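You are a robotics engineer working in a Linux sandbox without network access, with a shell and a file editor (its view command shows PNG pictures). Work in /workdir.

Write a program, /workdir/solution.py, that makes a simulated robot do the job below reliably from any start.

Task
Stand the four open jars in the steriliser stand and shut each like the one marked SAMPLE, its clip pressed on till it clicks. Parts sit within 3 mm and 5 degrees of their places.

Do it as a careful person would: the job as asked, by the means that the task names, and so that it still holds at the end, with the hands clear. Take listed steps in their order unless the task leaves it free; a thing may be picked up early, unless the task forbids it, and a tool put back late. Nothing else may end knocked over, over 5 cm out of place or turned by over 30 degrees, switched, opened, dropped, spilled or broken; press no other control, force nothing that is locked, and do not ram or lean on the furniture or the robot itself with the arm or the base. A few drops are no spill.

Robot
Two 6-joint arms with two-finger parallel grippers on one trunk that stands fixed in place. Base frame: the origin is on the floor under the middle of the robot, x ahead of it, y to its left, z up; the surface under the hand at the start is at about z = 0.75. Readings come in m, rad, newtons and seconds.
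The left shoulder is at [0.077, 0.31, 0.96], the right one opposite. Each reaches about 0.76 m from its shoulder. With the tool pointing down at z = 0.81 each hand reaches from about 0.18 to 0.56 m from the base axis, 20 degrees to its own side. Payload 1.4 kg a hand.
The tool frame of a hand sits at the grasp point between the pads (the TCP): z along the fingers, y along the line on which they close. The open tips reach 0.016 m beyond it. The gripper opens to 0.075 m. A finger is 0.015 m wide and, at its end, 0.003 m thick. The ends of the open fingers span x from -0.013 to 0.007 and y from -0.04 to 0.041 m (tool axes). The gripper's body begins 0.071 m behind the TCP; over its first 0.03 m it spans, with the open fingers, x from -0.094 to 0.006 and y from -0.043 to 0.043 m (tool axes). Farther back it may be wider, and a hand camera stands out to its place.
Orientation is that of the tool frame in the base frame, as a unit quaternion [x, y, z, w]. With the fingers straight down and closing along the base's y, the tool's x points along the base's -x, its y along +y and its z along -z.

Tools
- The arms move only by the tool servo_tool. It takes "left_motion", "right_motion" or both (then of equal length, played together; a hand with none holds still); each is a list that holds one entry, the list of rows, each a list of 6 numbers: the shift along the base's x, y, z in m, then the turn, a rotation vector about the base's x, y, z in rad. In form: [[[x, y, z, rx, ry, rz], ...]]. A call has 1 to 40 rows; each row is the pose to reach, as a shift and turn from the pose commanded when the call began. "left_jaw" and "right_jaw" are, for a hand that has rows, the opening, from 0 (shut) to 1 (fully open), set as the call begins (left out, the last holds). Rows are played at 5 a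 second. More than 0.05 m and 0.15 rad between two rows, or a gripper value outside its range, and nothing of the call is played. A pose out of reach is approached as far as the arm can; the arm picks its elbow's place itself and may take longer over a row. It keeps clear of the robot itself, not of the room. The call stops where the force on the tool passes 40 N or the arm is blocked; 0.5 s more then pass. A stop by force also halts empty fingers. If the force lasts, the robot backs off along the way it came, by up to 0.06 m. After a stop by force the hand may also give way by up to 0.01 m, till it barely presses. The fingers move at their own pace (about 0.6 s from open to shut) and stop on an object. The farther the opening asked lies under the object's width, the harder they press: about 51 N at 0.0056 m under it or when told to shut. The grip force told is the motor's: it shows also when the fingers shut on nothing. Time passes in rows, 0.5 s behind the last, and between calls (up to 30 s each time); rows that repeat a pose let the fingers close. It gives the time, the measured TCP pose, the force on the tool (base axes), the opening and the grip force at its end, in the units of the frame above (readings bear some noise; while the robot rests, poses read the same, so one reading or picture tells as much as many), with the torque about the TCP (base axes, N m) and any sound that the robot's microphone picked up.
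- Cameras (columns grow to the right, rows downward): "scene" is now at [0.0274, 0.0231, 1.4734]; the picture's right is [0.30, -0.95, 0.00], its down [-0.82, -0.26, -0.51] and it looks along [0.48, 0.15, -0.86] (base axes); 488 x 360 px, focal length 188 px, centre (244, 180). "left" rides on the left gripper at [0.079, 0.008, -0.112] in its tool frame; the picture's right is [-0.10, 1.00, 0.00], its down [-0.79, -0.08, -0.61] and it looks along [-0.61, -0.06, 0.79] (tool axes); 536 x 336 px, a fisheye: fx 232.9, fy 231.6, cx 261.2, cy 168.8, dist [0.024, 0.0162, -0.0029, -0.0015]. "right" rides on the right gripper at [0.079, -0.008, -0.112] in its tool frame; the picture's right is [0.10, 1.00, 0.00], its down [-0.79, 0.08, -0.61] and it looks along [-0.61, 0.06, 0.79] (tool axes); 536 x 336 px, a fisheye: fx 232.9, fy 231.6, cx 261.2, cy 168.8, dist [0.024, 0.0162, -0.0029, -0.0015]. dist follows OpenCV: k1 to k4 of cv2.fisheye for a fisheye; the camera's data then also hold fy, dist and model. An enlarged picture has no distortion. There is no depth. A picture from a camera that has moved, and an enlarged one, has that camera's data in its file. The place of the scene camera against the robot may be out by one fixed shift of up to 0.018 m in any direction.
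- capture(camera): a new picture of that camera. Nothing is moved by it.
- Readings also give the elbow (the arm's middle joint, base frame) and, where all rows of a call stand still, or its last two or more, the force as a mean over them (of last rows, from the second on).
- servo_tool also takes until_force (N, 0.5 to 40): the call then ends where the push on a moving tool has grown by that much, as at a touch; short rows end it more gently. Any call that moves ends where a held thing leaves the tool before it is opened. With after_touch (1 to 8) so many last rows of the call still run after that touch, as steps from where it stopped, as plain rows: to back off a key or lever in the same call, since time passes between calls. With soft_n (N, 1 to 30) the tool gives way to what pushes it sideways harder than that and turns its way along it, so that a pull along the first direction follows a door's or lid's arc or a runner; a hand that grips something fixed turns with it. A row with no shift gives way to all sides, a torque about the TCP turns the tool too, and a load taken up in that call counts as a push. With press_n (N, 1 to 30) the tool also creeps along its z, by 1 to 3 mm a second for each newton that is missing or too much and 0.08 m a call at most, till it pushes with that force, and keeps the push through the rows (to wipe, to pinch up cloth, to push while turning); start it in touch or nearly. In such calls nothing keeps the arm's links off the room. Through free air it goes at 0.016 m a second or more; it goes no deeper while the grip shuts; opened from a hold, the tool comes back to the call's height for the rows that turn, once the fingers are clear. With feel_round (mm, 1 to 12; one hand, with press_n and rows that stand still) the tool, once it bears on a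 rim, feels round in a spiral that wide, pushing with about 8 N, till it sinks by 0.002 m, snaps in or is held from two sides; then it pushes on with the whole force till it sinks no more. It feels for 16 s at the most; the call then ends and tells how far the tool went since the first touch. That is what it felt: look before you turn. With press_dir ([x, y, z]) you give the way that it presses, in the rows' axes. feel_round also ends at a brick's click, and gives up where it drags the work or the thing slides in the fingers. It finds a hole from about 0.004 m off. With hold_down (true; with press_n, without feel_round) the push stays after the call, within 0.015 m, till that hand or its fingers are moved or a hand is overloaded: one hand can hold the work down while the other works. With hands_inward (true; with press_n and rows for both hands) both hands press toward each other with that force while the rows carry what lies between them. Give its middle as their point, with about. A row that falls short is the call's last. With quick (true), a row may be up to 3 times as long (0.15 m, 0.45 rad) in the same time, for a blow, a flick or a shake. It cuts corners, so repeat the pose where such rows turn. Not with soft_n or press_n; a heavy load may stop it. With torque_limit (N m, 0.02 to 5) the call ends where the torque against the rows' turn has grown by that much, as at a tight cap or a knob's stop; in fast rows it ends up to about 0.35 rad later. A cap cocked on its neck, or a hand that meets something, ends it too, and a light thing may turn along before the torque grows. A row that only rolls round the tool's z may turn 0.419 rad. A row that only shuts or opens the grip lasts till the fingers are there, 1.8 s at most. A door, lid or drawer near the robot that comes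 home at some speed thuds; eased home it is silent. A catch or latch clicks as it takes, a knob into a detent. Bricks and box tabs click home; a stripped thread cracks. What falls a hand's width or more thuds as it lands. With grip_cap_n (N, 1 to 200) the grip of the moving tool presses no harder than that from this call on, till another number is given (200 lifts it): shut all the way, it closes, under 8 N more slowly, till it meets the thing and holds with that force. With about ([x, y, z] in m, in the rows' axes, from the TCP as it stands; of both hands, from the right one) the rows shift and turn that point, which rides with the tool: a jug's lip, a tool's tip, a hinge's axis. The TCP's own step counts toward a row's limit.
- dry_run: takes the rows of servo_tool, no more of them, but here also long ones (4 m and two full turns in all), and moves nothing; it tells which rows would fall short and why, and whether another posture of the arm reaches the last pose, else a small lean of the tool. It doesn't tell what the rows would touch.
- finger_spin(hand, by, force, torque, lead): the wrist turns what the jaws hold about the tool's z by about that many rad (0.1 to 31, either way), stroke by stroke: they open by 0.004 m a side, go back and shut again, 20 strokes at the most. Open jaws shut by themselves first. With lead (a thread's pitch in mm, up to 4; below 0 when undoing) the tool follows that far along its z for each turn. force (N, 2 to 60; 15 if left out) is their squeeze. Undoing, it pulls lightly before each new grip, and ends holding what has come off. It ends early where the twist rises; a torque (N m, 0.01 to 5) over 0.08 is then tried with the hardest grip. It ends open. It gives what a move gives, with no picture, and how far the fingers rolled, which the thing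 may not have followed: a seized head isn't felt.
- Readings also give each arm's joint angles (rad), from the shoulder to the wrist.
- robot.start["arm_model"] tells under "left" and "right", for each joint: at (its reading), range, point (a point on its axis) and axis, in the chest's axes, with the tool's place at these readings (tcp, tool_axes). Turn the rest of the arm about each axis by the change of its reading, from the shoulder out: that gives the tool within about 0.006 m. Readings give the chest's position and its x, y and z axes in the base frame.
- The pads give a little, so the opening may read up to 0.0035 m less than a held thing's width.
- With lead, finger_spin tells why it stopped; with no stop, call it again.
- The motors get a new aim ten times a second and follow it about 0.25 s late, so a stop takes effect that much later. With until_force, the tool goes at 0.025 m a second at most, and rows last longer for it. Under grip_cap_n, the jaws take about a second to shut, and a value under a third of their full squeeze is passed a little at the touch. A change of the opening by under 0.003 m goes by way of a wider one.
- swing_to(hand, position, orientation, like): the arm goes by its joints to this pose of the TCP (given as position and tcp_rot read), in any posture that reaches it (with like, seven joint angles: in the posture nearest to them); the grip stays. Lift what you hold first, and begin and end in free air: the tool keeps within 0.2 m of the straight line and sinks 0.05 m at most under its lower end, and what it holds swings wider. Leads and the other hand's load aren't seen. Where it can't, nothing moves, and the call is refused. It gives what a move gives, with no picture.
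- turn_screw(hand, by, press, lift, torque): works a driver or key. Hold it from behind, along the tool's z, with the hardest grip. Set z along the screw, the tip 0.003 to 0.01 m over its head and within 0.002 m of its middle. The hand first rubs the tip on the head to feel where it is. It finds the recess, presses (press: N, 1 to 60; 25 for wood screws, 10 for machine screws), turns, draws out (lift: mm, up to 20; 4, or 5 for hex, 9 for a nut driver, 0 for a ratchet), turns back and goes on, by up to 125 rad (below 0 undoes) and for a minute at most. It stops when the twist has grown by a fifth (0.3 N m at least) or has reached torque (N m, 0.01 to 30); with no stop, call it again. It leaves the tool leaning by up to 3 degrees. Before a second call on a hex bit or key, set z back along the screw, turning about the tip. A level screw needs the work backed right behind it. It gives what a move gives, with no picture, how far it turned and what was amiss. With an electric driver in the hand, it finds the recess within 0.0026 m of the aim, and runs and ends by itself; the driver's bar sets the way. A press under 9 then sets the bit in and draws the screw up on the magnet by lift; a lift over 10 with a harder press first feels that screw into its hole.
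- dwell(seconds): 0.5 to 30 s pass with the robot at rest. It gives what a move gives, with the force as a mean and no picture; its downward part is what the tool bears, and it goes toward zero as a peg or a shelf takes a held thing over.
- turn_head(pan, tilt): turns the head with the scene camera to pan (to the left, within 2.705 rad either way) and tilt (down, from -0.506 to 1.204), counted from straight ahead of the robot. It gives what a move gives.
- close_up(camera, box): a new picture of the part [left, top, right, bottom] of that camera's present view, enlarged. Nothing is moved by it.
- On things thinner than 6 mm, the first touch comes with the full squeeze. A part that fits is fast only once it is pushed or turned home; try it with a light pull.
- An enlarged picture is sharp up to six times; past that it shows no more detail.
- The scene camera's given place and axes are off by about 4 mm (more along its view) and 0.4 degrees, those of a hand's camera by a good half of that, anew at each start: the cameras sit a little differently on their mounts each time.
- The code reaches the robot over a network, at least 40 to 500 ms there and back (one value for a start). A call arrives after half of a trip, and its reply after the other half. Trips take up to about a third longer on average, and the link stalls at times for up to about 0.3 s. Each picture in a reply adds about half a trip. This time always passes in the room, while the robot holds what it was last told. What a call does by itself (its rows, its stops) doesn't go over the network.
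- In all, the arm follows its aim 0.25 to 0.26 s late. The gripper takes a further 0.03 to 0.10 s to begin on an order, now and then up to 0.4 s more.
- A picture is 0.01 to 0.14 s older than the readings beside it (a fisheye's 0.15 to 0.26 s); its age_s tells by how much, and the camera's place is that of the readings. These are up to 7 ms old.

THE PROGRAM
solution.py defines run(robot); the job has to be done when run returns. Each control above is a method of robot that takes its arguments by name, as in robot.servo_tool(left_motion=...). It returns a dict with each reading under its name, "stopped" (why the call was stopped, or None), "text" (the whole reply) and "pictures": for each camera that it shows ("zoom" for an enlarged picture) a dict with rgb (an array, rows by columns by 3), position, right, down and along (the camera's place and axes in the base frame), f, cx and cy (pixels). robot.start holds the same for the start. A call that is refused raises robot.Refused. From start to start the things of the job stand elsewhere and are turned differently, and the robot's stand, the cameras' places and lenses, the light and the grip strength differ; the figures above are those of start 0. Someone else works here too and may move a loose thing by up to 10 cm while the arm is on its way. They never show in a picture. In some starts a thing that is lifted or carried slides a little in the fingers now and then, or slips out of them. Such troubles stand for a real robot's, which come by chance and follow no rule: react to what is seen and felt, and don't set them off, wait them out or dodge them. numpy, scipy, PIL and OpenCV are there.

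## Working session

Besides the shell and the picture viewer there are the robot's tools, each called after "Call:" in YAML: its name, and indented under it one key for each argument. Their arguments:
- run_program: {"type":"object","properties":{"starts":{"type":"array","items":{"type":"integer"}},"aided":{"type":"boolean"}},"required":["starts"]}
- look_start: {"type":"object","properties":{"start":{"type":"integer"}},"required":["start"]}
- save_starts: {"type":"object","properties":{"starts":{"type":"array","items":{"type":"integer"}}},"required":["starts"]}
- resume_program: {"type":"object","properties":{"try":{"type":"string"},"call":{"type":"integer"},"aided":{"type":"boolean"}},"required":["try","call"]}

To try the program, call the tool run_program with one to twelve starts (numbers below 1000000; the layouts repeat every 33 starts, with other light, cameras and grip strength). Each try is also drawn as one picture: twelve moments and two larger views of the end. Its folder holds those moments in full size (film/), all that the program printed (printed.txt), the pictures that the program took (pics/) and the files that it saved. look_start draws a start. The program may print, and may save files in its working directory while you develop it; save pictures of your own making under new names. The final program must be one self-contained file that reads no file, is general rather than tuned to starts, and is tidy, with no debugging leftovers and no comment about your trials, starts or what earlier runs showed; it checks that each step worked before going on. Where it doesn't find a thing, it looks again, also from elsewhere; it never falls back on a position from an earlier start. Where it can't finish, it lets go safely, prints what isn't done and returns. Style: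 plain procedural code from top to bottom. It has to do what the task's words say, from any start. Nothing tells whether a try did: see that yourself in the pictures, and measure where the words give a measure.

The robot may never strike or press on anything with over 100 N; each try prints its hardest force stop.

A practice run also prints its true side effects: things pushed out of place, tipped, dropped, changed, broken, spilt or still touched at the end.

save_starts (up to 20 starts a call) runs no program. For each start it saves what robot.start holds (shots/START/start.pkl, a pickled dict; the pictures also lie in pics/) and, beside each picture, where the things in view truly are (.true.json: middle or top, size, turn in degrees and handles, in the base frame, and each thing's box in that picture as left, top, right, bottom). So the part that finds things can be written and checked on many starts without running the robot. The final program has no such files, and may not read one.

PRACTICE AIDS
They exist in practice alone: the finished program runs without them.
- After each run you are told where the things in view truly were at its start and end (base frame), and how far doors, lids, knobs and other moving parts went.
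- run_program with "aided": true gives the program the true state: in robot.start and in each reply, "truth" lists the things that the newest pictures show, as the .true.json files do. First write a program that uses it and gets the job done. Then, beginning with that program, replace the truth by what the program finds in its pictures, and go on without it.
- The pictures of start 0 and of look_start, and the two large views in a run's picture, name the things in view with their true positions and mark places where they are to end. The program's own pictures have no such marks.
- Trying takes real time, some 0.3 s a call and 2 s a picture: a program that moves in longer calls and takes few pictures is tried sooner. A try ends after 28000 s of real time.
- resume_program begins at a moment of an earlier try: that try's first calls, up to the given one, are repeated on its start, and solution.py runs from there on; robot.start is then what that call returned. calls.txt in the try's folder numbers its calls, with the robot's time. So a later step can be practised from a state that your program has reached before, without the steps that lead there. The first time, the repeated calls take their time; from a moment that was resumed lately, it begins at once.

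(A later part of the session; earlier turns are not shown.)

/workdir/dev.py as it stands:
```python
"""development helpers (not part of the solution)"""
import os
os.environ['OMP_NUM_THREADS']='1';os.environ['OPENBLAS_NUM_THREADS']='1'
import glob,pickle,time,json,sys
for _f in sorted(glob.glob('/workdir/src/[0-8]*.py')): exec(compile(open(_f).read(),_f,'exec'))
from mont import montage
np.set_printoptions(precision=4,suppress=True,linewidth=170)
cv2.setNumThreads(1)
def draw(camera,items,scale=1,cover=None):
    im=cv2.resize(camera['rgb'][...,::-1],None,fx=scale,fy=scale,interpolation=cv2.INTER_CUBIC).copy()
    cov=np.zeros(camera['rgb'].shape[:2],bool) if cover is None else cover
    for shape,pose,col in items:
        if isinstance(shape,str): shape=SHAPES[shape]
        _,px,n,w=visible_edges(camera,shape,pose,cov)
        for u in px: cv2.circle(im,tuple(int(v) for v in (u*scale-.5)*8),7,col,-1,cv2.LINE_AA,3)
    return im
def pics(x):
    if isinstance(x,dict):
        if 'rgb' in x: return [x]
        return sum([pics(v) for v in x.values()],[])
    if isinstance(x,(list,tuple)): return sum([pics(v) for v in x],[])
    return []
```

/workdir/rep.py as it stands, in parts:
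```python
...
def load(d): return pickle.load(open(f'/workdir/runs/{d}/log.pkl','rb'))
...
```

Call:
run_program:
  starts: [80,67,77,92,89,98,78,66,70,72,71,76]
  aided: true

```text
start 80: the program ran to its end; ended at 2339 s after 1099 calls; force stops 0; side effects: none; picture: runs/026_start80/film.png
truly, at the start (base frame, m): steriliser stand middle [0.502, 0.144, 0.783], turned -90.0 degrees; ratatouille jar middle [0.355, 0.331, 0.799], turned 65.0 degrees; orange rubber ring middle [0.371, 0.509, 0.777], turned 90.0 degrees; glass jar lid middle [0.32, -0.031, 0.769], turned 111.0 degrees; ratatouille jar middle [0.628, 0.346, 0.799], turned 36.0 degrees; orange rubber ring middle [0.445, 0.509, 0.777], turned 105.0 degrees; glass jar lid middle [0.35, -0.172, 0.769], turned 153.0 degrees; ratatouille jar middle [0.685, 0.259, 0.787], turned -99.0 degrees; orange rubber ring middle [0.519, 0.509, 0.777], turned 120.0 degrees; glass jar lid middle [0.32, 0.064, 0.769], turned -158.0 degrees; ratatouille jar middle [0.532, 0.414, 0.799], turned 105.0 degrees; orange rubber ring middle [0.593, 0.509, 0.777], turned 135.0 degrees; glass jar lid middle [0.692, 0.027, 0.757], turned 175.0 degrees; steel spring clip middle [0.7, -0.032, 0.771], turned -6.0 degrees; steel spring clip middle [0.542, -0.027, 0.783], turned -92.0 degrees; steel spring clip middle [0.481, -0.019, 0.783], turned -155.0 degrees
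truly, at the end (base frame, m): steriliser stand middle [0.502, 0.144, 0.783], turned -90.0 degrees; ratatouille jar middle [0.551, 0.193, 0.803], turned 67.0 degrees; orange rubber ring middle [0.552, 0.193, 0.831], turned 71.0 degrees; glass jar lid middle [0.549, 0.097, 0.84], turned 113.0 degrees; ratatouille jar middle [0.455, 0.098, 0.803], turned 35.0 degrees; orange rubber ring middle [0.455, 0.098, 0.831], turned 75.0 degrees; glass jar lid middle [0.455, 0.098, 0.84], turned -178.0 degrees; ratatouille jar middle [0.455, 0.192, 0.803], turned -98.0 degrees; orange rubber ring middle [0.548, 0.098, 0.831], turned 59.0 degrees; glass jar lid middle [0.552, 0.193, 0.84], turned -127.0 degrees; ratatouille jar middle [0.549, 0.097, 0.803], turned 48.0 degrees; orange rubber ring middle [0.455, 0.193, 0.831], turned 105.0 degrees; glass jar lid middle [0.675, 0.046, 0.757], turned -170.0 degrees; steel spring clip middle [0.7, -0.032, 0.771], turned -6.0 degrees; steel spring clip middle [0.551, 0.193, 0.84], turned -59.0 degrees; steel spring clip middle [0.549, 0.097, 0.84], turned -149.0 degrees

start 67: the program ran to its end; ended at 5078 s after 2523 calls; force stops 0; side effects: none; picture: runs/026_start67/film.png
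truly, at the start (base frame, m): steriliser stand middle [0.51, 0.06, 0.783], turned -90.0 degrees; ratatouille jar middle [0.388, 0.268, 0.799], turned -90.0 degrees; orange rubber ring middle [0.379, 0.425, 0.777], turned 90.0 degrees; glass jar lid middle [0.32, 0.146, 0.769], turned 158.0 degrees; ratatouille jar middle [0.32, 0.056, 0.799], turned 162.0 degrees; orange rubber ring middle [0.453, 0.425, 0.777], turned 105.0 degrees; glass jar lid middle [0.37, -0.205, 0.769], turned -90.0 degrees; ratatouille jar middle [0.695, 0.059, 0.787], turned -1.0 degrees; orange rubber ring middle [0.527, 0.425, 0.777], turned 120.0 degrees; glass jar lid middle [0.401, -0.294, 0.769], turned -132.0 degrees; ratatouille jar middle [0.54, 0.33, 0.799], turned 105.0 degrees; orange rubber ring middle [0.601, 0.425, 0.777], turned 135.0 degrees; glass jar lid middle [0.693, -0.028, 0.757], turned -135.0 degrees; steel spring clip middle [0.7, -0.223, 0.771], turned 143.0 degrees; steel spring clip middle [0.564, -0.197, 0.783], turned -65.0 degrees; steel spring clip middle [0.47, -0.138, 0.783], turned -170.0 degrees
truly, at the end (base frame, m): steriliser stand middle [0.504, 0.051, 0.783], turned -94.0 degrees; ratatouille jar middle [0.411, 0.208, 0.799], turned -42.0 degrees; orange rubber ring middle [0.379, 0.425, 0.777], turned 90.0 degrees; glass jar lid middle [0.32, 0.146, 0.769], turned 158.0 degrees; ratatouille jar middle [0.349, -0.028, 0.799], turned 168.0 degrees; orange rubber ring middle [0.453, 0.425, 0.777], turned 105.0 degrees; glass jar lid middle [0.37, -0.205, 0.769], turned -90.0 degrees; ratatouille jar middle [0.349, -0.119, 0.799], turned 0.0 degrees; orange rubber ring middle [0.527, 0.425, 0.777], turned 120.0 degrees; glass jar lid middle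 [0.401, -0.294, 0.769], turned -132.0 degrees; ratatouille jar middle [0.352, 0.299, 0.799], turned 102.0 degrees; orange rubber ring middle [0.601, 0.425, 0.777], turned 135.0 degrees; glass jar lid middle [0.677, -0.042, 0.757], turned -134.0 degrees; steel spring clip middle [0.7, -0.223, 0.771], turned 143.0 degrees; steel spring clip middle [0.564, -0.197, 0.783], turned -65.0 degrees; steel spring clip middle [0.47, -0.138, 0.783], turned -170.0 degrees

start 77: the program ran to its end; ended at 2027 s after 945 calls; force stops 0; side effects: none; picture: runs/026_start77/film.png
truly, at the start (base frame, m): steriliser stand middle [0.51, 0.174, 0.783], turned -90.0 degrees; ratatouille jar middle [0.721, 0.14, 0.778], turned 94.0 degrees; orange rubber ring middle [0.378, 0.539, 0.777], turned 90.0 degrees; glass jar lid middle [0.373, -0.085, 0.769], turned -163.0 degrees; ratatouille jar middle [0.677, 0.353, 0.787], turned 150.0 degrees; orange rubber ring middle [0.452, 0.539, 0.777], turned 105.0 degrees; glass jar lid middle [0.469, -0.173, 0.769], turned -161.0 degrees; ratatouille jar middle [0.557, 0.347, 0.799], turned 46.0 degrees; orange rubber ring middle [0.526, 0.539, 0.777], turned 120.0 degrees; glass jar lid middle [0.329, 0.203, 0.769], turned -136.0 degrees; ratatouille jar middle [0.446, 0.379, 0.799], turned -95.0 degrees; orange rubber ring middle [0.6, 0.539, 0.777], turned 135.0 degrees; glass jar lid middle [0.318, 0.029, 0.769], turned -173.0 degrees; steel spring clip middle [0.409, 0.032, 0.783], turned 180.0 degrees; steel spring clip middle [0.585, -0.009, 0.783], turned -157.0 degrees; steel spring clip middle [0.384, -0.19, 0.783], turned 134.0 degrees
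truly, at the end (base frame, m): steriliser stand middle [0.51, 0.174, 0.783], turned -90.0 degrees; ratatouille jar middle [0.463, 0.221, 0.803], turned 84.0 degrees; orange rubber ring middle [0.558, 0.223, 0.831], turned 45.0 degrees; glass jar lid middle [0.463, 0.126, 0.84], turned -161.0 degrees; ratatouille jar middle [0.462, 0.127, 0.803], turned 149.0 degrees; orange rubber ring middle [0.462, 0.127, 0.831], turned 43.0 degrees; glass jar lid middle [0.464, 0.222, 0.84], turned -116.0 degrees; ratatouille jar middle [0.558, 0.126, 0.803], turned 47.0 degrees; orange rubber ring middle [0.558, 0.126, 0.831], turned 81.0 degrees; glass jar lid middle [0.558, 0.126, 0.84], turned -136.0 degrees; ratatouille jar middle [0.559, 0.222, 0.803], turned -91.0 degrees; orange rubber ring middle [0.463, 0.222, 0.831], turned 90.0 degrees; glass jar lid middle [0.559, 0.223, 0.84], turned -172.0 degrees; steel spring clip middle [0.558, 0.126, 0.84], turned -147.0 degrees; steel spring clip middle [0.462, 0.127, 0.84], turned -90.0 degrees; steel spring clip middle [0.559, 0.222, 0.84], turned 90.0 degrees
Not in place: the clip at cup 3

start 92: the program ran to its end; ended at 1591 s after 819 calls; force stops 0; side effects: none; picture: runs/026_start92/film.png
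truly, at the start (base frame, m): steriliser stand middle [0.516, 0.141, 0.783], turned -91.0 degrees; ratatouille jar middle [0.569, 0.315, 0.799], turned 49.0 degrees; orange rubber ring middle [0.39, 0.508, 0.777], turned 89.0 degrees; glass jar lid middle [0.4, -0.225, 0.769], turned 83.0 degrees; ratatouille jar middle [0.43, 0.412, 0.799], turned -26.0 degrees; orange rubber ring middle [0.464, 0.507, 0.777], turned 104.0 degrees; glass jar lid middle [0.334, -0.061, 0.769], turned 112.0 degrees; ratatouille jar middle [0.327, 0.337, 0.799], turned 43.0 degrees; orange rubber ring middle [0.538, 0.506, 0.777], turned 119.0 degrees; glass jar lid middle [0.327, 0.136, 0.769], turned -51.0 degrees; ratatouille jar middle [0.681, 0.256, 0.787], turned -2.0 degrees; orange rubber ring middle [0.612, 0.505, 0.777], turned 134.0 degrees; glass jar lid middle [0.457, -0.123, 0.769], turned -91.0 degrees; steel spring clip middle [0.7, 0.052, 0.771], turned 101.0 degrees; steel spring clip middle [0.489, -0.208, 0.783], turned -62.0 degrees; steel spring clip middle [0.564, -0.128, 0.783], turned -124.0 degrees
truly, at the end (base frame, m): steriliser stand middle [0.516, 0.141, 0.783], turned -91.0 degrees; ratatouille jar middle [0.564, 0.093, 0.803], turned 47.0 degrees; orange rubber ring middle [0.47, 0.191, 0.831], turned 51.0 degrees; glass jar lid middle [0.471, 0.19, 0.84], turned 129.0 degrees; ratatouille jar middle [0.565, 0.189, 0.803], turned -25.0 degrees; orange rubber ring middle [0.469, 0.094, 0.831], turned 75.0 degrees; glass jar lid middle [0.564, 0.093, 0.84], turned 142.0 degrees; ratatouille jar middle [0.469, 0.094, 0.803], turned 30.0 degrees; orange rubber ring middle [0.565, 0.189, 0.831], turned 89.0 degrees; glass jar lid middle [0.565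, 0.189, 0.84], turned -51.0 degrees; ratatouille jar middle [0.47, 0.19, 0.803], turned -4.0 degrees; orange rubber ring middle [0.564, 0.093, 0.831], turned 83.0 degrees; glass jar lid middle [0.47, 0.094, 0.84], turned -91.0 degrees; steel spring clip middle [0.703, 0.047, 0.758], turned 121.0 degrees; steel spring clip middle [0.564, 0.093, 0.84], turned -45.0 degrees; steel spring clip middle [0.565, 0.189, 0.84], turned -135.0 degrees
Not in place: the clip at cup 3

start 89: the program ran to its end; ended at 2179 s after 1185 calls; force stops 0; side effects: none; picture: runs/026_start89/film.png
truly, at the start (base frame, m): steriliser stand middle [0.409, 0.051, 0.783], turned -91.0 degrees; ratatouille jar middle [0.219, 0.176, 0.799], turned -176.0 degrees; orange rubber ring middle [0.284, 0.418, 0.777], turned 89.0 degrees; glass jar lid middle [0.247, -0.206, 0.769], turned 78.0 degrees; ratatouille jar middle [0.333, 0.223, 0.799], turned 76.0 degrees; orange rubber ring middle [0.358, 0.417, 0.777], turned 104.0 degrees; glass jar lid middle [0.434, -0.109, 0.769], turned 16.0 degrees; ratatouille jar middle [0.472, 0.254, 0.799], turned 89.0 degrees; orange rubber ring middle [0.432, 0.416, 0.777], turned 119.0 degrees; glass jar lid middle [0.282, -0.106, 0.769], turned 178.0 degrees; ratatouille jar middle [0.629, 0.23, 0.778], turned -86.0 degrees; orange rubber ring middle [0.506, 0.415, 0.777], turned 134.0 degrees; glass jar lid middle [0.405, -0.204, 0.769], turned -98.0 degrees; steel spring clip middle [0.566, -0.25, 0.763], turned 109.0 degrees; steel spring clip middle [0.526, -0.162, 0.777], turned 174.0 degrees; steel spring clip middle [0.305, -0.321, 0.783], turned 129.0 degrees
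truly, at the end (base frame, m): steriliser stand middle [0.409, 0.051, 0.783], turned -91.0 degrees; ratatouille jar middle [0.361, 0.004, 0.803], turned -176.0 degrees; orange rubber ring middle [0.363, 0.1, 0.831], turned 5.0 degrees; glass jar lid middle [0.363, 0.1, 0.84], turned 139.0 degrees; ratatouille jar middle [0.458, 0.098, 0.803], turned 74.0 degrees; orange rubber ring middle [0.362, 0.004, 0.831], turned 47.0 degrees; glass jar lid middle [0.459, 0.099, 0.84], turned 15.0 degrees; ratatouille jar middle [0.456, 0.002, 0.803], turned 87.0 degrees; orange rubber ring middle [0.458, 0.098, 0.831], turned 75.0 degrees; glass jar lid middle [0.455, 0.001, 0.84], turned 180.0 degrees; ratatouille jar middle [0.362, 0.1, 0.803], turned -112.0 degrees; orange rubber ring middle [0.455, 0.002, 0.831], turned 89.0 degrees; glass jar lid middle [0.362, 0.005, 0.84], turned -99.0 degrees; steel spring clip middle [0.362, 0.1, 0.84], turned 45.0 degrees; steel spring clip middle [0.361, 0.004, 0.84], turned 163.0 degrees; steel spring clip middle [0.456, 0.002, 0.84], turned 135.0 degrees

start 98: the program ran to its end; ended at 3886 s after 1966 calls; force stops 0; side effects: none; picture: runs/026_start98/film.png
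truly, at the start (base frame, m): steriliser stand middle [0.41, 0.16, 0.783], turned -90.0 degrees; ratatouille jar middle [0.241, 0.303, 0.799], turned -40.0 degrees; orange rubber ring middle [0.279, 0.525, 0.777], turned 90.0 degrees; glass jar lid middle [0.27, -0.015, 0.769], turned -90.0 degrees; ratatouille jar middle [0.32, 0.43, 0.799], turned -25.0 degrees; orange rubber ring middle [0.353, 0.525, 0.777], turned 105.0 degrees; glass jar lid middle [0.212, -0.159, 0.769], turned 64.0 degrees; ratatouille jar middle [0.577, 0.104, 0.787], turned -145.0 degrees; orange rubber ring middle [0.427, 0.525, 0.777], turned 120.0 degrees; glass jar lid middle [0.257, 0.165, 0.769], turned 1.0 degrees; ratatouille jar middle [0.598, 0.31, 0.787], turned -126.0 degrees; orange rubber ring middle [0.501, 0.525, 0.777], turned 135.0 degrees; glass jar lid middle [0.353, -0.18, 0.769], turned 140.0 degrees; steel spring clip middle [0.563, 0.211, 0.777], turned -179.0 degrees; steel spring clip middle [0.511, -0.055, 0.783], turned -89.0 degrees; steel spring clip middle [0.563, -0.09, 0.777], turned -4.0 degrees
truly, at the end (base frame, m): steriliser stand middle [0.41, 0.16, 0.783], turned -90.0 degrees; ratatouille jar middle [0.458, 0.208, 0.803], turned -41.0 degrees; orange rubber ring middle [0.363, 0.113, 0.831], turned 5.0 degrees; glass jar lid middle [0.458, 0.208, 0.84], turned -44.0 degrees; ratatouille jar middle [0.459, 0.113, 0.803], turned -84.0 degrees; orange rubber ring middle [0.46, 0.113, 0.831], turned -15.0 degrees; glass jar lid middle [0.364, 0.208, 0.84], turned 111.0 degrees; ratatouille jar middle [0.364, 0.208, 0.803], turned -146.0 degrees; orange rubber ring middle [0.458, 0.208, 0.831], turned 120.0 degrees; glass jar lid middle [0.46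, 0.113, 0.84], turned 1.0 degrees; ratatouille jar middle [0.363, 0.113, 0.803], turned -154.0 degrees; orange rubber ring middle [0.364, 0.208, 0.831], turned 90.0 degrees; glass jar lid middle [0.363, 0.114, 0.84], turned -171.0 degrees; steel spring clip middle [0.458, 0.208, 0.84], turned -136.0 degrees; steel spring clip middle [0.459, 0.113, 0.84], turned -120.0 degrees; steel spring clip middle [0.364, 0.208, 0.84], turned 46.0 degrees

start 78: the program ran to its end; ended at 2071 s after 1012 calls; force stops 0; side effects: none; picture: runs/026_start78/film.png
truly, at the start (base frame, m): steriliser stand middle [0.56, 0.16, 0.783], turned -90.0 degrees; ratatouille jar middle [0.459, 0.331, 0.799], turned -31.0 degrees; orange rubber ring middle [0.429, 0.525, 0.777], turned 90.0 degrees; glass jar lid middle [0.388, 0.239, 0.769], turned 65.0 degrees; ratatouille jar middle [0.47, 0.43, 0.799], turned -25.0 degrees; orange rubber ring middle [0.503, 0.525, 0.777], turned 105.0 degrees; glass jar lid middle [0.396, -0.119, 0.769], turned -162.0 degrees; ratatouille jar middle [0.552, 0.313, 0.799], turned -90.0 degrees; orange rubber ring middle [0.577, 0.525, 0.777], turned 120.0 degrees; glass jar lid middle [0.737, -0.155, 0.757], turned -131.0 degrees; ratatouille jar middle [0.728, 0.294, 0.787], turned -61.0 degrees; orange rubber ring middle [0.651, 0.525, 0.777], turned 135.0 degrees; glass jar lid middle [0.38, 0.14, 0.769], turned -178.0 degrees; steel spring clip middle [0.391, -0.184, 0.777], turned 176.0 degrees; steel spring clip middle [0.741, 0.042, 0.771], turned -129.0 degrees; steel spring clip middle [0.714, 0.146, 0.777], turned -138.0 degrees
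truly, at the end (base frame, m): steriliser stand middle [0.56, 0.16, 0.783], turned -90.0 degrees; ratatouille jar middle [0.609, 0.209, 0.803], turned -31.0 degrees; orange rubber ring middle [0.511, 0.113, 0.831], turned -3.0 degrees; glass jar lid middle [0.512, 0.113, 0.84], turned 65.0 degrees; ratatouille jar middle [0.512, 0.113, 0.803], turned -71.0 degrees; orange rubber ring middle [0.609, 0.209, 0.831], turned 77.0 degrees; glass jar lid middle [0.61, 0.113, 0.84], turned -132.0 degrees; ratatouille jar middle [0.609, 0.113, 0.803], turned -95.0 degrees; orange rubber ring middle [0.609, 0.113, 0.831], turned 86.0 degrees; glass jar lid middle [0.737, -0.155, 0.757], turned -131.0 degrees; ratatouille jar middle [0.514, 0.209, 0.803], turned -96.0 degrees; orange rubber ring middle [0.513, 0.209, 0.831], turned 87.0 degrees; glass jar lid middle [0.609, 0.21, 0.84], turned -148.0 degrees; steel spring clip middle [0.609, 0.113, 0.84], turned -149.0 degrees; steel spring clip middle [0.509, -0.086, 0.77], turned -118.0 degrees; steel spring clip middle [0.609, 0.209, 0.84], turned -105.0 degrees
Not in place: the lid at cup 3, the clip at cup 3

start 66: the program ran to its end; ended at 3029 s after 1660 calls; force stops 0; side effects: none; picture: runs/026_start66/film.png
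truly, at the start (base frame, m): steriliser stand middle [0.46, 0.16, 0.783], turned -90.0 degrees; ratatouille jar middle [0.28, 0.33, 0.799], turned 123.0 degrees; orange rubber ring middle [0.329, 0.525, 0.777], turned 90.0 degrees; glass jar lid middle [0.633, -0.086, 0.757], turned 78.0 degrees; ratatouille jar middle [0.37, 0.43, 0.799], turned -25.0 degrees; orange rubber ring middle [0.403, 0.525, 0.777], turned 105.0 degrees; glass jar lid middle [0.388, -0.21, 0.769], turned -55.0 degrees; ratatouille jar middle [0.635, 0.275, 0.787], turned 169.0 degrees; orange rubber ring middle [0.477, 0.525, 0.777], turned 120.0 degrees; glass jar lid middle [0.329, -0.105, 0.769], turned 2.0 degrees; ratatouille jar middle [0.49, 0.43, 0.799], turned 105.0 degrees; orange rubber ring middle [0.551, 0.525, 0.777], turned 135.0 degrees; glass jar lid middle [0.527, -0.125, 0.769], turned 60.0 degrees; steel spring clip middle [0.279, 0.129, 0.783], turned -55.0 degrees; steel spring clip middle [0.614, 0.074, 0.763], turned -95.0 degrees; steel spring clip middle [0.6, -0.006, 0.777], turned 41.0 degrees
truly, at the end (base frame, m): steriliser stand middle [0.46, 0.159, 0.783], turned -90.0 degrees; ratatouille jar middle [0.507, 0.207, 0.803], turned 121.0 degrees; orange rubber ring middle [0.413, 0.111, 0.831], turned 2.0 degrees; glass jar lid middle [0.413, 0.111, 0.84], turned 108.0 degrees; ratatouille jar middle [0.413, 0.112, 0.803], turned -28.0 degrees; orange rubber ring middle [0.507, 0.207, 0.831], turned 30.0 degrees; glass jar lid middle [0.508, 0.207, 0.84], turned -9.0 degrees; ratatouille jar middle [0.413, 0.208, 0.803], turned -134.0 degrees; orange rubber ring middle [0.509, 0.11, 0.831], turned 59.0 degrees; glass jar lid middle [0.51, 0.111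, 0.84], turned 4.0 degrees; ratatouille jar middle [0.509, 0.111, 0.803], turned 105.0 degrees; orange rubber ring middle [0.413, 0.209, 0.831], turned 86.0 degrees; glass jar lid middle [0.413, 0.209, 0.84], turned 57.0 degrees; steel spring clip middle [0.507, 0.207, 0.84], turned -74.0 degrees; steel spring clip middle [0.413, 0.112, 0.84], turned -45.0 degrees; steel spring clip middle [0.286, 0.283, 0.77], turned -48.0 degrees

start 70: the program ran to its end; ended at 2617 s after 1199 calls; force stops 0; side effects: none; picture: runs/026_start70/film.png
truly, at the start (base frame, m): steriliser stand middle [0.457, 0.059, 0.783], turned -90.0 degrees; ratatouille jar middle [0.351, 0.227, 0.799], turned -57.0 degrees; orange rubber ring middle [0.328, 0.425, 0.777], turned 90.0 degrees; glass jar lid middle [0.259, -0.021, 0.769], turned -158.0 degrees; ratatouille jar middle [0.282, 0.107, 0.799], turned 61.0 degrees; orange rubber ring middle [0.402, 0.425, 0.777], turned 105.0 degrees; glass jar lid middle [0.351, -0.212, 0.769], turned -63.0 degrees; ratatouille jar middle [0.635, 0.139, 0.787], turned 179.0 degrees; orange rubber ring middle [0.476, 0.424, 0.777], turned 120.0 degrees; glass jar lid middle [0.372, -0.306, 0.769], turned 50.0 degrees; ratatouille jar middle [0.455, 0.211, 0.799], turned -95.0 degrees; orange rubber ring middle [0.55, 0.424, 0.777], turned 135.0 degrees; glass jar lid middle [0.641, -0.071, 0.757], turned 47.0 degrees; steel spring clip middle [0.398, -0.105, 0.783], turned -10.0 degrees; steel spring clip middle [0.518, -0.203, 0.783], turned 27.0 degrees; steel spring clip middle [0.644, -0.18, 0.771], turned -94.0 degrees
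truly, at the end (base frame, m): steriliser stand middle [0.458, 0.06, 0.783], turned -90.0 degrees; ratatouille jar middle [0.506, 0.108, 0.803], turned -57.0 degrees; orange rubber ring middle [0.506, 0.109, 0.831], turned 30.0 degrees; glass jar lid middle [0.41, 0.108, 0.84], turned -158.0 degrees; ratatouille jar middle [0.41, 0.012, 0.803], turned 61.0 degrees; orange rubber ring middle [0.41, 0.012, 0.831], turned -7.0 degrees; glass jar lid middle [0.505, 0.012, 0.84], turned -64.0 degrees; ratatouille jar middle [0.411, 0.108, 0.803], turned 177.0 degrees; orange rubber ring middle [0.411, 0.109, 0.831], turned 73.0 degrees; glass jar lid middle [0.411, 0.012, 0.84], turned 94.0 degrees; ratatouille jar middle [0.505, 0.013, 0.803], turned -96.0 degrees; orange rubber ring middle [0.505, 0.013, 0.831], turned 56.0 degrees; glass jar lid middle [0.506, 0.109, 0.84], turned 77.0 degrees; steel spring clip middle [0.505, 0.013, 0.84], turned -60.0 degrees; steel spring clip middle [0.41, 0.012, 0.84], turned 135.0 degrees; steel spring clip middle [0.411, 0.108, 0.84], turned 120.0 degrees

start 72: the program ran to its end; ended at 1673 s after 957 calls; force stops 0; side effects: none; picture: runs/026_start72/film.png
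truly, at the start (base frame, m): steriliser stand middle [0.41, 0.01, 0.783], turned -90.0 degrees; ratatouille jar middle [0.455, 0.187, 0.799], turned 1.0 degrees; orange rubber ring middle [0.279, 0.375, 0.777], turned 90.0 degrees; glass jar lid middle [0.227, 0.067, 0.769], turned -137.0 degrees; ratatouille jar middle [0.242, 0.159, 0.799], turned 80.0 degrees; orange rubber ring middle [0.353, 0.375, 0.777], turned 105.0 degrees; glass jar lid middle [0.25, -0.297, 0.769], turned 38.0 degrees; ratatouille jar middle [0.58, 0.04, 0.787], turned 28.0 degrees; orange rubber ring middle [0.427, 0.375, 0.777], turned 120.0 degrees; glass jar lid middle [0.283, -0.209, 0.769], turned -13.0 degrees; ratatouille jar middle [0.621, 0.203, 0.778], turned -102.0 degrees; orange rubber ring middle [0.501, 0.375, 0.777], turned 135.0 degrees; glass jar lid middle [0.25, -0.12, 0.769], turned -78.0 degrees; steel spring clip middle [0.55, -0.265, 0.777], turned 83.0 degrees; steel spring clip middle [0.569, -0.321, 0.777], turned -5.0 degrees; steel spring clip middle [0.466, -0.161, 0.783], turned -167.0 degrees
truly, at the end (base frame, m): steriliser stand middle [0.41, 0.01, 0.783], turned -90.0 degrees; ratatouille jar middle [0.459, -0.038, 0.803], turned -1.0 degrees; orange rubber ring middle [0.364, 0.058, 0.831], turned -14.0 degrees; glass jar lid middle [0.364, 0.058, 0.84], turned -138.0 degrees; ratatouille jar middle [0.362, -0.037, 0.803], turned 85.0 degrees; orange rubber ring middle [0.361, -0.036, 0.831], turned 73.0 degrees; glass jar lid middle [0.362, -0.036, 0.84], turned 39.0 degrees; ratatouille jar middle [0.458, 0.057, 0.803], turned 29.0 degrees; orange rubber ring middle [0.458, 0.056, 0.831], turned 77.0 degrees; glass jar lid middle [0.459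, -0.038, 0.84], turned -12.0 degrees; ratatouille jar middle [0.363, 0.059, 0.803], turned 140.0 degrees; orange rubber ring middle [0.459, -0.038, 0.831], turned 95.0 degrees; glass jar lid middle [0.458, 0.056, 0.84], turned -78.0 degrees; steel spring clip middle [0.459, -0.038, 0.84], turned 135.0 degrees; steel spring clip middle [0.363, 0.059, 0.84], turned 60.0 degrees; steel spring clip middle [0.458, 0.057, 0.84], turned 135.0 degrees

start 71: the program ran to its end; ended at 1444 s after 825 calls; force stops 0; side effects: none; picture: runs/026_start71/film.png
truly, at the start (base frame, m): steriliser stand middle [0.51, 0.06, 0.783], turned -90.0 degrees; ratatouille jar middle [0.443, 0.266, 0.799], turned -95.0 degrees; orange rubber ring middle [0.379, 0.425, 0.777], turned 90.0 degrees; glass jar lid middle [0.355, -0.095, 0.769], turned -169.0 degrees; ratatouille jar middle [0.331, 0.165, 0.799], turned 71.0 degrees; orange rubber ring middle [0.453, 0.425, 0.777], turned 105.0 degrees; glass jar lid middle [0.328, -0.193, 0.769], turned 33.0 degrees; ratatouille jar middle [0.597, 0.244, 0.799], turned 133.0 degrees; orange rubber ring middle [0.527, 0.425, 0.777], turned 120.0 degrees; glass jar lid middle [0.363, -0.297, 0.769], turned 0.0 degrees; ratatouille jar middle [0.676, 0.131, 0.787], turned 43.0 degrees; orange rubber ring middle [0.601, 0.425, 0.777], turned 135.0 degrees; glass jar lid middle [0.455, -0.205, 0.769], turned -90.0 degrees; steel spring clip middle [0.642, -0.148, 0.777], turned 16.0 degrees; steel spring clip middle [0.693, -0.212, 0.771], turned 82.0 degrees; steel spring clip middle [0.469, -0.267, 0.783], turned 175.0 degrees
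truly, at the end (base frame, m): steriliser stand middle [0.51, 0.06, 0.783], turned -90.0 degrees; ratatouille jar middle [0.559, 0.108, 0.803], turned -94.0 degrees; orange rubber ring middle [0.463, 0.11, 0.831], turned 96.0 degrees; glass jar lid middle [0.559, 0.108, 0.84], turned -125.0 degrees; ratatouille jar middle [0.463, 0.013, 0.803], turned 69.0 degrees; orange rubber ring middle [0.463, 0.013, 0.831], turned 0.0 degrees; glass jar lid middle [0.558, 0.014, 0.84], turned 62.0 degrees; ratatouille jar middle [0.557, 0.013, 0.803], turned 103.0 degrees; orange rubber ring middle [0.559, 0.109, 0.831], turned 86.0 degrees; glass jar lid middle [0.463, 0.013, 0.84], turned 45.0 degrees; ratatouille jar middle [0.463, 0.109, 0.803], turned 44.0 degrees; orange rubber ring middle [0.557, 0.014, 0.831], turned 96.0 degrees; glass jar lid middle [0.463, 0.11, 0.84], turned 15.0 degrees; steel spring clip middle [0.463, 0.109, 0.84], turned 60.0 degrees; steel spring clip middle [0.557, 0.013, 0.84], turned 135.0 degrees; steel spring clip middle [0.463, 0.013, 0.84], turned 134.0 degrees

start 76: the program ran to its end; ended at 1748 s after 955 calls; force stops 0; side effects: none; picture: runs/026_start76/film.png
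truly, at the start (base frame, m): steriliser stand middle [0.457, 0.05, 0.783], turned -6.0 degrees; ratatouille jar middle [0.317, 0.234, 0.799], turned -9.0 degrees; orange rubber ring middle [0.379, 0.425, 0.777], turned 90.0 degrees; glass jar lid middle [0.537, -0.224, 0.769], turned -91.0 degrees; ratatouille jar middle [0.542, 0.234, 0.799], turned 10.0 degrees; orange rubber ring middle [0.453, 0.425, 0.777], turned 105.0 degrees; glass jar lid middle [0.334, -0.197, 0.769], turned -157.0 degrees; ratatouille jar middle [0.717, 0.254, 0.778], turned 98.0 degrees; orange rubber ring middle [0.527, 0.425, 0.777], turned 120.0 degrees; glass jar lid middle [0.677, -0.221, 0.757], turned 134.0 degrees; ratatouille jar middle [0.683, 0.16, 0.787], turned -139.0 degrees; orange rubber ring middle [0.601, 0.425, 0.777], turned 135.0 degrees; glass jar lid middle [0.375, -0.293, 0.769], turned 59.0 degrees; steel spring clip middle [0.68, -0.126, 0.771], turned -132.0 degrees; steel spring clip middle [0.572, -0.122, 0.783], turned -114.0 degrees; steel spring clip middle [0.628, -0.011, 0.777], turned -34.0 degrees
truly, at the end (base frame, m): steriliser stand middle [0.457, 0.05, 0.783], turned -6.0 degrees; ratatouille jar middle [0.512, 0.092, 0.803], turned -12.0 degrees; orange rubber ring middle [0.415, 0.105, 0.831], turned 43.0 degrees; glass jar lid middle [0.405, 0.008, 0.84], turned -91.0 degrees; ratatouille jar middle [0.5, -0.001, 0.803], turned -19.0 degrees; orange rubber ring middle [0.405, 0.007, 0.831], turned 47.0 degrees; glass jar lid middle [0.5, -0.001, 0.84], turned -156.0 degrees; ratatouille jar middle [0.416, 0.105, 0.803], turned -147.0 degrees; orange rubber ring middle [0.511, 0.093, 0.831], turned 99.0 degrees; glass jar lid middle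 [0.415, 0.105, 0.84], turned -161.0 degrees; ratatouille jar middle [0.405, 0.007, 0.803], turned -168.0 degrees; orange rubber ring middle [0.499, -0.002, 0.831], turned 96.0 degrees; glass jar lid middle [0.511, 0.093, 0.84], turned 98.0 degrees; steel spring clip middle [0.416, 0.105, 0.84], turned -45.0 degrees; steel spring clip middle [0.5, -0.001, 0.84], turned -45.0 degrees; steel spring clip middle [0.512, 0.092, 0.84], turned -30.0 degrees
```

```bash
cd /workdir && python3 rep.py b 026; for d in runs/026*; do echo $d $(cat $d/printed.txt | tail -3); done
```

```text
026_start66 t3028 [4, 4, 3, 4] loose ['clip'] | 4 Jl30[264 stopped in row 10 (left hand): the held thing left the tool; the comma ] NOPUT|19 Cl40 re re re NOPUT|20 Cl20 NOTAKE|22 Cr58 re re re re[1093 stopped in row 5 (right hand): the arm was blocked; the commanded pose ] re NOPUT|23 Cr64 NOTAKE|24 Cr64 NOTAKE|25 Cl58 re re re re re re NOPUT|26 Cl60~ NOTAKE|27 Cl62~ NOPUT|28 Cl56 NOTAKE|29 Cl62~ NOTAKE moves 30
026_start67 t5075 [0, 0, 0, 0] loose ['clip', 'clip', 'clip', 'clip', 'ring', 'ring', 'ring', 'ring', 'lid', 'lid', 'lid', 'jar', 'jar', 'jar', 'lid', 'jar'] | 8 Jl30 re re re re re re NOPUT|9 Jl35 re re re re re re NOPUT|10 Jl35 re re re re re re NOPUT|11 Jr35 re re re re re NOPUT|12 Jl35 re re re re re re NOPUT|13 Jl42 re re re re re NOPUT|14 Jr40 re re re re re re NOPUT|15 Jr40 re re re re re NOPUT|16 Jl35 re re re re re NOPUT|17 Jr44 re re re re re re NOPUT|18 Jl30 re re re re re NOPUT|19 Jl42 re re re re re NOPUT|20 Jr40[1594 stopped in row 9 (right hand): the held thing left the tool; the comma ] NOPUT|21 Jr40 re re re re re NOPUT|22 Jl30 re re re re re NOPUT|23 Jl42 re re re re re NOPUT|24 Jl30 re re re re re NOPUT|25 Jl40 re re re re re NOPUT|26 Jr52 re re re re re NOPUT|27 Jl40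 re re re re re NOPUT|28 Jl46 re re re re re NOPUT|29 Jl54 re r moves 30
026_start70 t2616 [4, 4, 4, 4] loose [] | 16 Cr-130~ NOTAKE|17 Cr-130~ NOTAKE SEARCH|18 Cr-130~ NOTAKE|20 Cr58 re re[1061 stopped in row 5 (right hand): the arm was blocked; the commanded pose ] re[1077 stopped in row 5 (right hand): the arm was blocked; the commanded pose ] re[1092 stopped in row 5 (right hand): the arm was blocked; the commanded pose ] re NOPUT|21 Cr56 NOTAKE moves 23
026_start71 t1444 [4, 4, 4, 4] loose [] | 5 Rl25 SQ SQ 0.8|6 Rl15 NOTAKE|8 Rl10 NOTAKE moves 19
026_start72 t1672 [4, 4, 4, 4] loose [] | 0 Jr15[182 stopped in row 8 (right hand): the held thing left the tool; the comma ] NOTAKE|7 Rl10 NOTAKE|10 Rl0 NOTAKE|17 Cr25 2.3 moves 21
026_start76 t1747 [4, 4, 4, 4] loose [] | 10 Lr35 NOTAKE|15 Cr40[742 stopped in row 5 (right hand): the arm was blocked; the commanded pose ] re[762 stopped in row 5 (right hand): the arm was blocked; the commanded pose ] re[778 stopped in row 5 (right hand): the arm was blocked; the commanded pose ] re[795 stopped in row 5 (right hand): the arm was blocked; the commanded pose ] re NOPUT|16 Cr40 re re 0.9 moves 19
026_start77 t2026 [4, 4, 3, 4] loose ['clip'] | 6 Rl15 SQ SQ 1.3|18 Cl58~ NOTAKE|19 Cr58~ NOTAKE|20 Cr62~ NOTAKE|21 Cr62~ NOTAKE moves 22
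026_start78 t2070 [4, 4, 2, 4] loose ['clip', 'lid'] | 4 Jl10 NOPUT|5 Jl10[341 stopped in row 7 (left hand): the held thing left the tool; the comman ] NOTAKE|12 Ll30[637 stopped in row 7 (left hand): the held thing left the tool; the comman ] NOTAKE|16 Cl40 NOTAKE|19 Cr42 0.6 SEARCH SEARCH SEARCH moves 20
026_start80 t2335 [4, 4, 2, 4] loose ['clip', 'lid'] | 2 Ll42~[146 stopped in row 10 (left hand): the held thing left the tool; the comma ] NOPUT|18 Ll54~ NOTAKE SEARCH|19 Ll58~ NOTAKE SEARCH SEARCH SEARCH|22 Ll50~ NOTAKE|23 Ll58 NOTAKE|24 Ll20 NOTAKE moves 29
026_start89 t2179 [4, 4, 4, 4] loose [] | 14 Cl25 NOTAKE|17 Cr130~ NOTAKE|18 Cr130~ ANCH|19 Cl60 NOTAKE|20 Cl54 NOTAKE|21 Cl62 re NOPUT|22 Cl52 NOTAKE|23 Cl62 re re re 0.5 moves 24
026_start92 t1591 [4, 4, 3, 4] loose ['clip'] | 0 Cl54~ NOTAKE|1 Cl48~ NOTAKE|2 Cr54~ NOTAKE|5 Jl5 NOTAKE|6 Jl5 re re 0.9 moves 19
026_start98 t3886 [4, 4, 4, 4] loose [] | 0 Jl5 ANCH NOTAKE|12 Ll-15 NOTAKE SEARCH|15 Cr42 re re[891 stopped in row 5 (right hand): the arm was blocked; the commanded pose ] re re NOPUT|17 Ll-15 NOTAKE SEARCH|18 Ll-20 NOTAKE SEARCH|19 Lr-15~ NOTAKE SEARCH|20 Ll-15 NOTAKE SEARCH|21 Lr-20~ NOTAKE SEARCH moves 25
runs/026_start66
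runs/026_start67
runs/026_start70
runs/026_start71
runs/026_start72
runs/026_start76
runs/026_start77 Not in place: the clip at cup 3
runs/026_start78 Not in place: the lid at cup 3, the clip at cup 3
runs/026_start80
runs/026_start89
runs/026_start92 Not in place: the clip at cup 3
runs/026_start98
```

```bash
cd /workdir && python3 rep.py 026_start67 0 8 | cut -c1-220 | head -150
```

```text
  fit20 mount_by_fingertips None 0.89 (-2.9 -0.4 5.0|0.0 0.0 0.0)
   calibrate True
  fit55 mount_by_fingertips None 0.92 (2.5 -1.7 -2.1|0.0 0.0 0.0)
   calibrate True

#0 n89 t171 jar left 54° [696.  60. 752.]->[361. -87. 762.] rest cost 5.0 cpu 5
  fit94 refit jar 0.55 (3.9 1.8 -2.9|0.2 -1.7 0.4)
  creep (1.9 0.6 -47.4) (1.4 -0.1 -5.8) (2.6 -0.5 5.8) rot [-0.5 -2.1 -0.2]
  fit103 refit jar 0.54 (0.6 -0.2 -0.1|-0.2 -0.2 0.0)
  creep (1.0 -0.9 -46.5) (2.4 -0.6 -0.0) (0.1 0.7 -4.2) (-1.4 1.2 -5.0) (-0.6 0.7 -1.3) rot [0.4 0.2 0.2]
  took True 56.9
  fit115 held_part jar 0.54 (-0.6 1.1 0.1|0.5 0.1 0.1)
  creep (3.1 -1.8 -28.7) (2.0 -2.0 -6.6) (0.2 0.2 -1.9) rot [-0.1 -0.3  0.2]
  creep (0.2 0.2 -5.9) (-1.2 3.0 -5.3) (-3.2 4.8 -4.8) rot [0.9 0.3 0.2]
   lower True
  fit125 refit jar 0.42 (-0.5 0.1 5.4|1.1 0.6 -0.4)
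  put True (363.4 -92.6 767.0) (-103.2 -106.6 2.0)

#1 n135 t287 lid right 45° [697. -27. 751.]->[681. -85. 751.] rest cost 16.8 cpu 4
  fit140 refit lid 0.66 (1.5 0.5 -2.0|-0.8 1.3 -0.2)
  creep (3.8 1.2 -32.4) (0.8 1.6 -8.5) (0.4 -0.9 -1.6) rot [-0.4  2.2  0.7]
  fit147 refit lid 0.07 (-7.0 -0.4 -4.1|0.8 -1.6 -0.1)
   draw_near False

#2 n157 t333 lid right 50° [697. -27. 751.]->[681. -85. 751.] rest cost 17.5 cpu 4
  fit162 refit lid 0.66 (1.1 0.2 -2.3|-0.7 1.4 -0.2)
  creep (1.4 1.7 -36.1) (-0.1 0.6 -9.4) (-1.5 -0.5 -4.7) (-0.4 -0.4 -0.4) rot [-0.3  1.5  1.3]
  fit170 refit lid 0.09 (-0.1 12.3 4.2|0.7 0.6 -0.1)
   draw_near False

#3 n180 t382 lid right 45° [697. -27. 751.]->[681. -85. 751.] rest cost 18.2 cpu 3
  fit185 refit lid 0.65 (0.9 0.1 -1.3|-0.5 0.9 -0.3)
  creep (2.6 -0.9 -34.3) (-1.8 -0.3 -12.8) (0.5 0.7 -0.1) rot [-0.3  1.1 -0.7]
  fit192 refit lid 0.16 (3.9 3.6 3.5|3.2 3.1 -0.0)
   draw_near False

#4 n202 t431 lid right 45° [699. -29. 751.]->[677. -68. 751.] rest cost 18.7 cpu 3
  fit207 refit lid 0.66 (-0.5 2.4 -1.9|-0.2 0.2 -0.2)
  creep (2.5 2.7 -28.9) (-0.4 1.6 -8.6) (-0.9 -2.0 -4.3) (-1.0 -0.5 -0.5) rot [0.3 0.8 0.2]
  fit215 refit lid 0.64 (12.9 16.7 1.0|0.2 -0.0 0.4)
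   draw_near False

#5 n225 t479 lid left 50° [699. -29. 751.]->[676. -68. 751.] rest cost 18.9 cpu 4
  fit230 refit lid 0.65 (-3.2 2.1 -0.8|-0.2 0.1 0.2)
  creep (-4.7 2.2 -35.4) (3.5 -1.0 -3.2) (-1.4 2.0 -3.0) (-0.6 2.7 -3.7) (-0.5 2.5 -3.5) (-0.9 2.3 -3.9) (-2.4 1.7 -4.6) rot [ 1.3 -0.6  2.4]
  fit243 refit lid 0.64 (0.4 0.2 -0.1|-0.1 -0.0 0.1)
  creep (-0.3 0.9 -36.8) (0.7 0.1 -9.4) (-2.1 1.7 -5.5) (-1.8 1.8 -5.6) (-0.9 2.8 -6.0) (-0.6 3.1 -6.1) (-1.0 3.3 -6.5) rot [2.6 0.5 1.3]
  fit256 refit lid 0.64 (0.2 -0.1 0.2|0.1 -0.1 0.0)
  creep (0.1 0.4 -35.4) (2.7 -0.3 -5.2) (-0.9 1.5 -5.2) (-1.0 1.8 -5.1) (-0.7 2.0 -5.1) (-0.7 2.1 -4.8) (-0.5 2.3 -4.8) rot [1.5 0.5 0.5]
  fit267 refit lid 0.63 (4.8 9.5 3.3|0.0 -0.2 -0.0)
   draw_near False

#6 n277 t589 lid right 50° [696. -29. 753.]->[680. -87. 753.] rest cost 18.8 cpu 3
  fit282 refit lid 0.67 (2.2 2.5 -4.8|-0.1 0.3 0.1)
  fit288 refit lid 0.66 (0.4 0.1 -0.2|0.0 0.0 -0.3)
  creep (0.4 2.8 -32.5) (-0.8 -1.5 -11.8) (-0.3 -0.1 -0.8) rot [0.2 0.1 0.2]
  fit295 refit lid 0.13 (1.5 15.2 1.4|0.8 -0.4 -0.1)
   draw_near False

#7 n305 t647 lid right 40° [697. -27. 751.]->[682. -53. 751.] rest cost 20.2 cpu 4
  fit310 refit lid 0.68 (2.9 0.8 -1.7|-0.7 1.3 0.1)
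  creep (3.2 2.1 -35.9) (1.6 0.2 -6.8) (-3.9 -1.6 -11.1) (-0.7 -0.8 0.2) rot [-0.1  2.8  0.4]
  fit318 refit lid 0.65 (-7.9 -5.7 1.0|0.2 -0.1 -0.1)
   draw_near True

#8 n328 t697 jar left 29° [542. 331. 763.]->[563.  14. 765.] SEAT cost 1.8 cpu 3
  fit333 refit jar 0.54 (1.6 4.5 -3.3|2.1 -1.7 0.4)
  creep (0.1 3.3 -45.2) (1.8 -0.4 -7.3) (-0.9 0.8 -1.5) rot [ 0.7 -1.8  0.4]
  took True 56.9
  holes 343 (5.6 3.0 3.4|-0.2 -0.3 -4.5)
  fit343 held_part jar 0.59 (1.6 -0.0 0.2|-0.3 -1.9 -0.0)
  creep (1.5 -0.5 -14.0) (1.7 -1.2 1.6) (0.3 -0.6 0.8) rot [ 1.6  2.5 -0.2]
  creep (0.3 -0.6 -20.7) (-2.6 1.7 -19.6) (-7.8 5.1 -18.6) rot [ 2.4  3.9 -0.2]
   lower False
  holes 354 (3.7 2.9 -0.5|-0.2 -0.3 -4.5)
  fit354 held_part jar 0.58 (-0.2 0.1 0.0|0.1 0.1 0.0)
  creep (1.2 -2.2 -15.3) (1.1 -0.4 1.2) (-1.2 0.8 -0.1) rot [ 0.8  1.  -0.2]
  creep (-1.2 0.8 -21.6) (-4.4 2.6 -18.9) (-5.5 3.4 -17.8) rot [ 1.1  1.6 -0.2]
   lower False
  holes 365 (4.1 3.5 -0.3|-0.2 -0.3 -4.4)
  fit365 held_part jar 0.58 (-0.2 0.2 -0.0|0.2 0.2 0.0)
  creep (0.3 -1.7 -17.6) (4.4 -1.0 2.3) (-1.3 1.2 0.4) rot [ 0.8  1.1 -0.1]
  creep (-1.3 1.2 -21.1) (-6.6 5.3 -19.4) rot [1.3 2.1 0. ]
   lower False
  holes 375 (4.0 3.4 -0.9|-0.3 -0.3 -4.5)
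  fit375 held_part jar 0.58 (-0.2 0.1 0.0|0.1 0.2 0.0)
  creep (0.6 0.7 -18.7) (1.5 0.0 1.4) (0.3 -0.2 1.1) rot [ 0.7  0.6 -0.3]
  creep (0.3 -0.2 -20.4) (-4.0 3.0 -19.2) (-8.0 4.6 -18.4) rot [ 1.4  1.8 -0.3]
   lower False
  holes 386 (4.1 3.5 -0.1|-0.2 -0.4 -4.5)
  fit386 held_part jar 0.59 (-0.1 0.1 -0.0|0.1 0.1 0.0)
  creep (1.2 0.2 -14.9) (1.1 -0.2 -0.6) (-2.0 1.8 -2.3) rot [ 1.   1.2 -0.1]
  creep (-2.0 1.8 -23.8) (-3.1 2.6 -18.7) (-9.9 6.1 -18.3) rot [ 1.6  2.2 -0.2]
   lower False
  holes 397 (3.8 3.7 -0.5|-0.2 -0.3 -4.5)
  fit397 held_part jar 0.58 (-0.3 0.1 -0.0|0.1 0.3 0.0)
  creep (1.1 1.8 -19.2) (2.7 -0.7 2.2) (-2.8 -0.5 0.5) (-1.6 1.4 0.6) rot [ 0.9  0.9 -0.1]
  creep (-1.6 1.4 -20.9) (-5.0 3.3 -19.0) (-8.2 5.4 -18.3) rot [ 1.4  1.6 -0.1]
   lower False
  fit409 held_part jar 0.60 (-0.1 -0.0 -0.1|-0.0 0.1 -0.0)
  creep (0.2 -0.0 -31.5) (-0.2 -0.3 -9.6) (1.6 1.5 0.4) (-2.2 -1.3 -0.4) (-1.6 0.1 -0.2) rot [ 0.8  0.1 -0.3]
  creep (-1.6 0.1 -4.2) (-1.3 -0.2 -0.8) rot [ 0.6 -0.1 -0.3]
   lower True
  fit420 refit jar 0.54 (0.8 0.6 -1.7|0.5 -0.0 0.2)
  put False (454.1 212.9 760.3) (-13.2 103.0 -4.7)
```

```bash
cd /workdir && cat > t42.py <<'EOF'
"""t42 RUN [nmin nmax]: when did things truly move"""
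from rep import *
L=load(sys.argv[1]);lo,hi=(int(sys.argv[2]),int(sys.argv[3])) if len(sys.argv)>2 else (0,9999)
last={};k=-1
for e in L:
    if e['tag']=='move':
        k+=1
        if lo<=e['n']<=hi: print('#',k,e['n'],e['kind'],e['arm'])
    if e['tag']=='truth':
        T=e['truth']
        T=T if isinstance(T,list) else T
        if not last and len(sys.argv)>4: print(T[:2] if isinstance(T,list) else {a:b[:1] for a,b in T.items()})
        cnt={}
        for t in (T if isinstance(T,list) else sum(T.values(),[])):
            key=t.get('id') or t.get('name');
            p=np.array(t.get('middle') or t.get('top'));y=t.get('turn_deg',t.get('turn'))
            c=[q for q in last.get(key,[]) if np.linalg.norm(q[0]-p)<.0012 and abs((q[1]-y+180)%360-180)<2]
            if not c:
                if key in last and lo<=e['n']<=hi and e['n']>12: print('  ',e['n'],key,p,y)
                last.setdefault(key,[]).append((p,y))
EOF
python3 - <<'EOF'
import sys;sys.argv=['x','z']
import pickle
L=pickle.load(open('/workdir/runs/026_start67/log.pkl','rb'))
e=[e for e in L if e['tag']=='truth'][0]
print(type(e['truth']),str(e['truth'])[:700])
EOF
```

```text
<class 'list'> [{'name': 'steriliser stand', 'centre': [0.51, 0.06, 0.783], 'size': [0.216, 0.216, 0.043], 'yaw': -90.0, 'tilt': 0, 'foot_top_z': [0.762, 0.805]}, {'name': 'ratatouille jar', 'centre': [0.388, 0.268, 0.799], 'size': [0.058, 0.058, 0.074], 'yaw': -90.0, 'tilt': 0, 'foot_top_z': [0.762, 0.836]}, {'name': 'orange rubber ring', 'centre': [0.379, 0.425, 0.777], 'size': [0.058, 0.057, 0.003], 'yaw': 90.0, 'tilt': 0, 'foot_top_z': [0.776, 0.779]}, {'name': 'glass jar lid', 'centre': [0.32, 0.146, 0.769], 'size': [0.058, 0.058, 0.015], 'yaw': 158.0, 'tilt': 0, 'foot_top_z': [0.762, 0.777]}, {'name': 'ratatouille jar',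 'centre': [0.32, 0.056, 0.799], 'size': [0.058, 0.058, 0.074], 'yaw': 162.0, 'til
```

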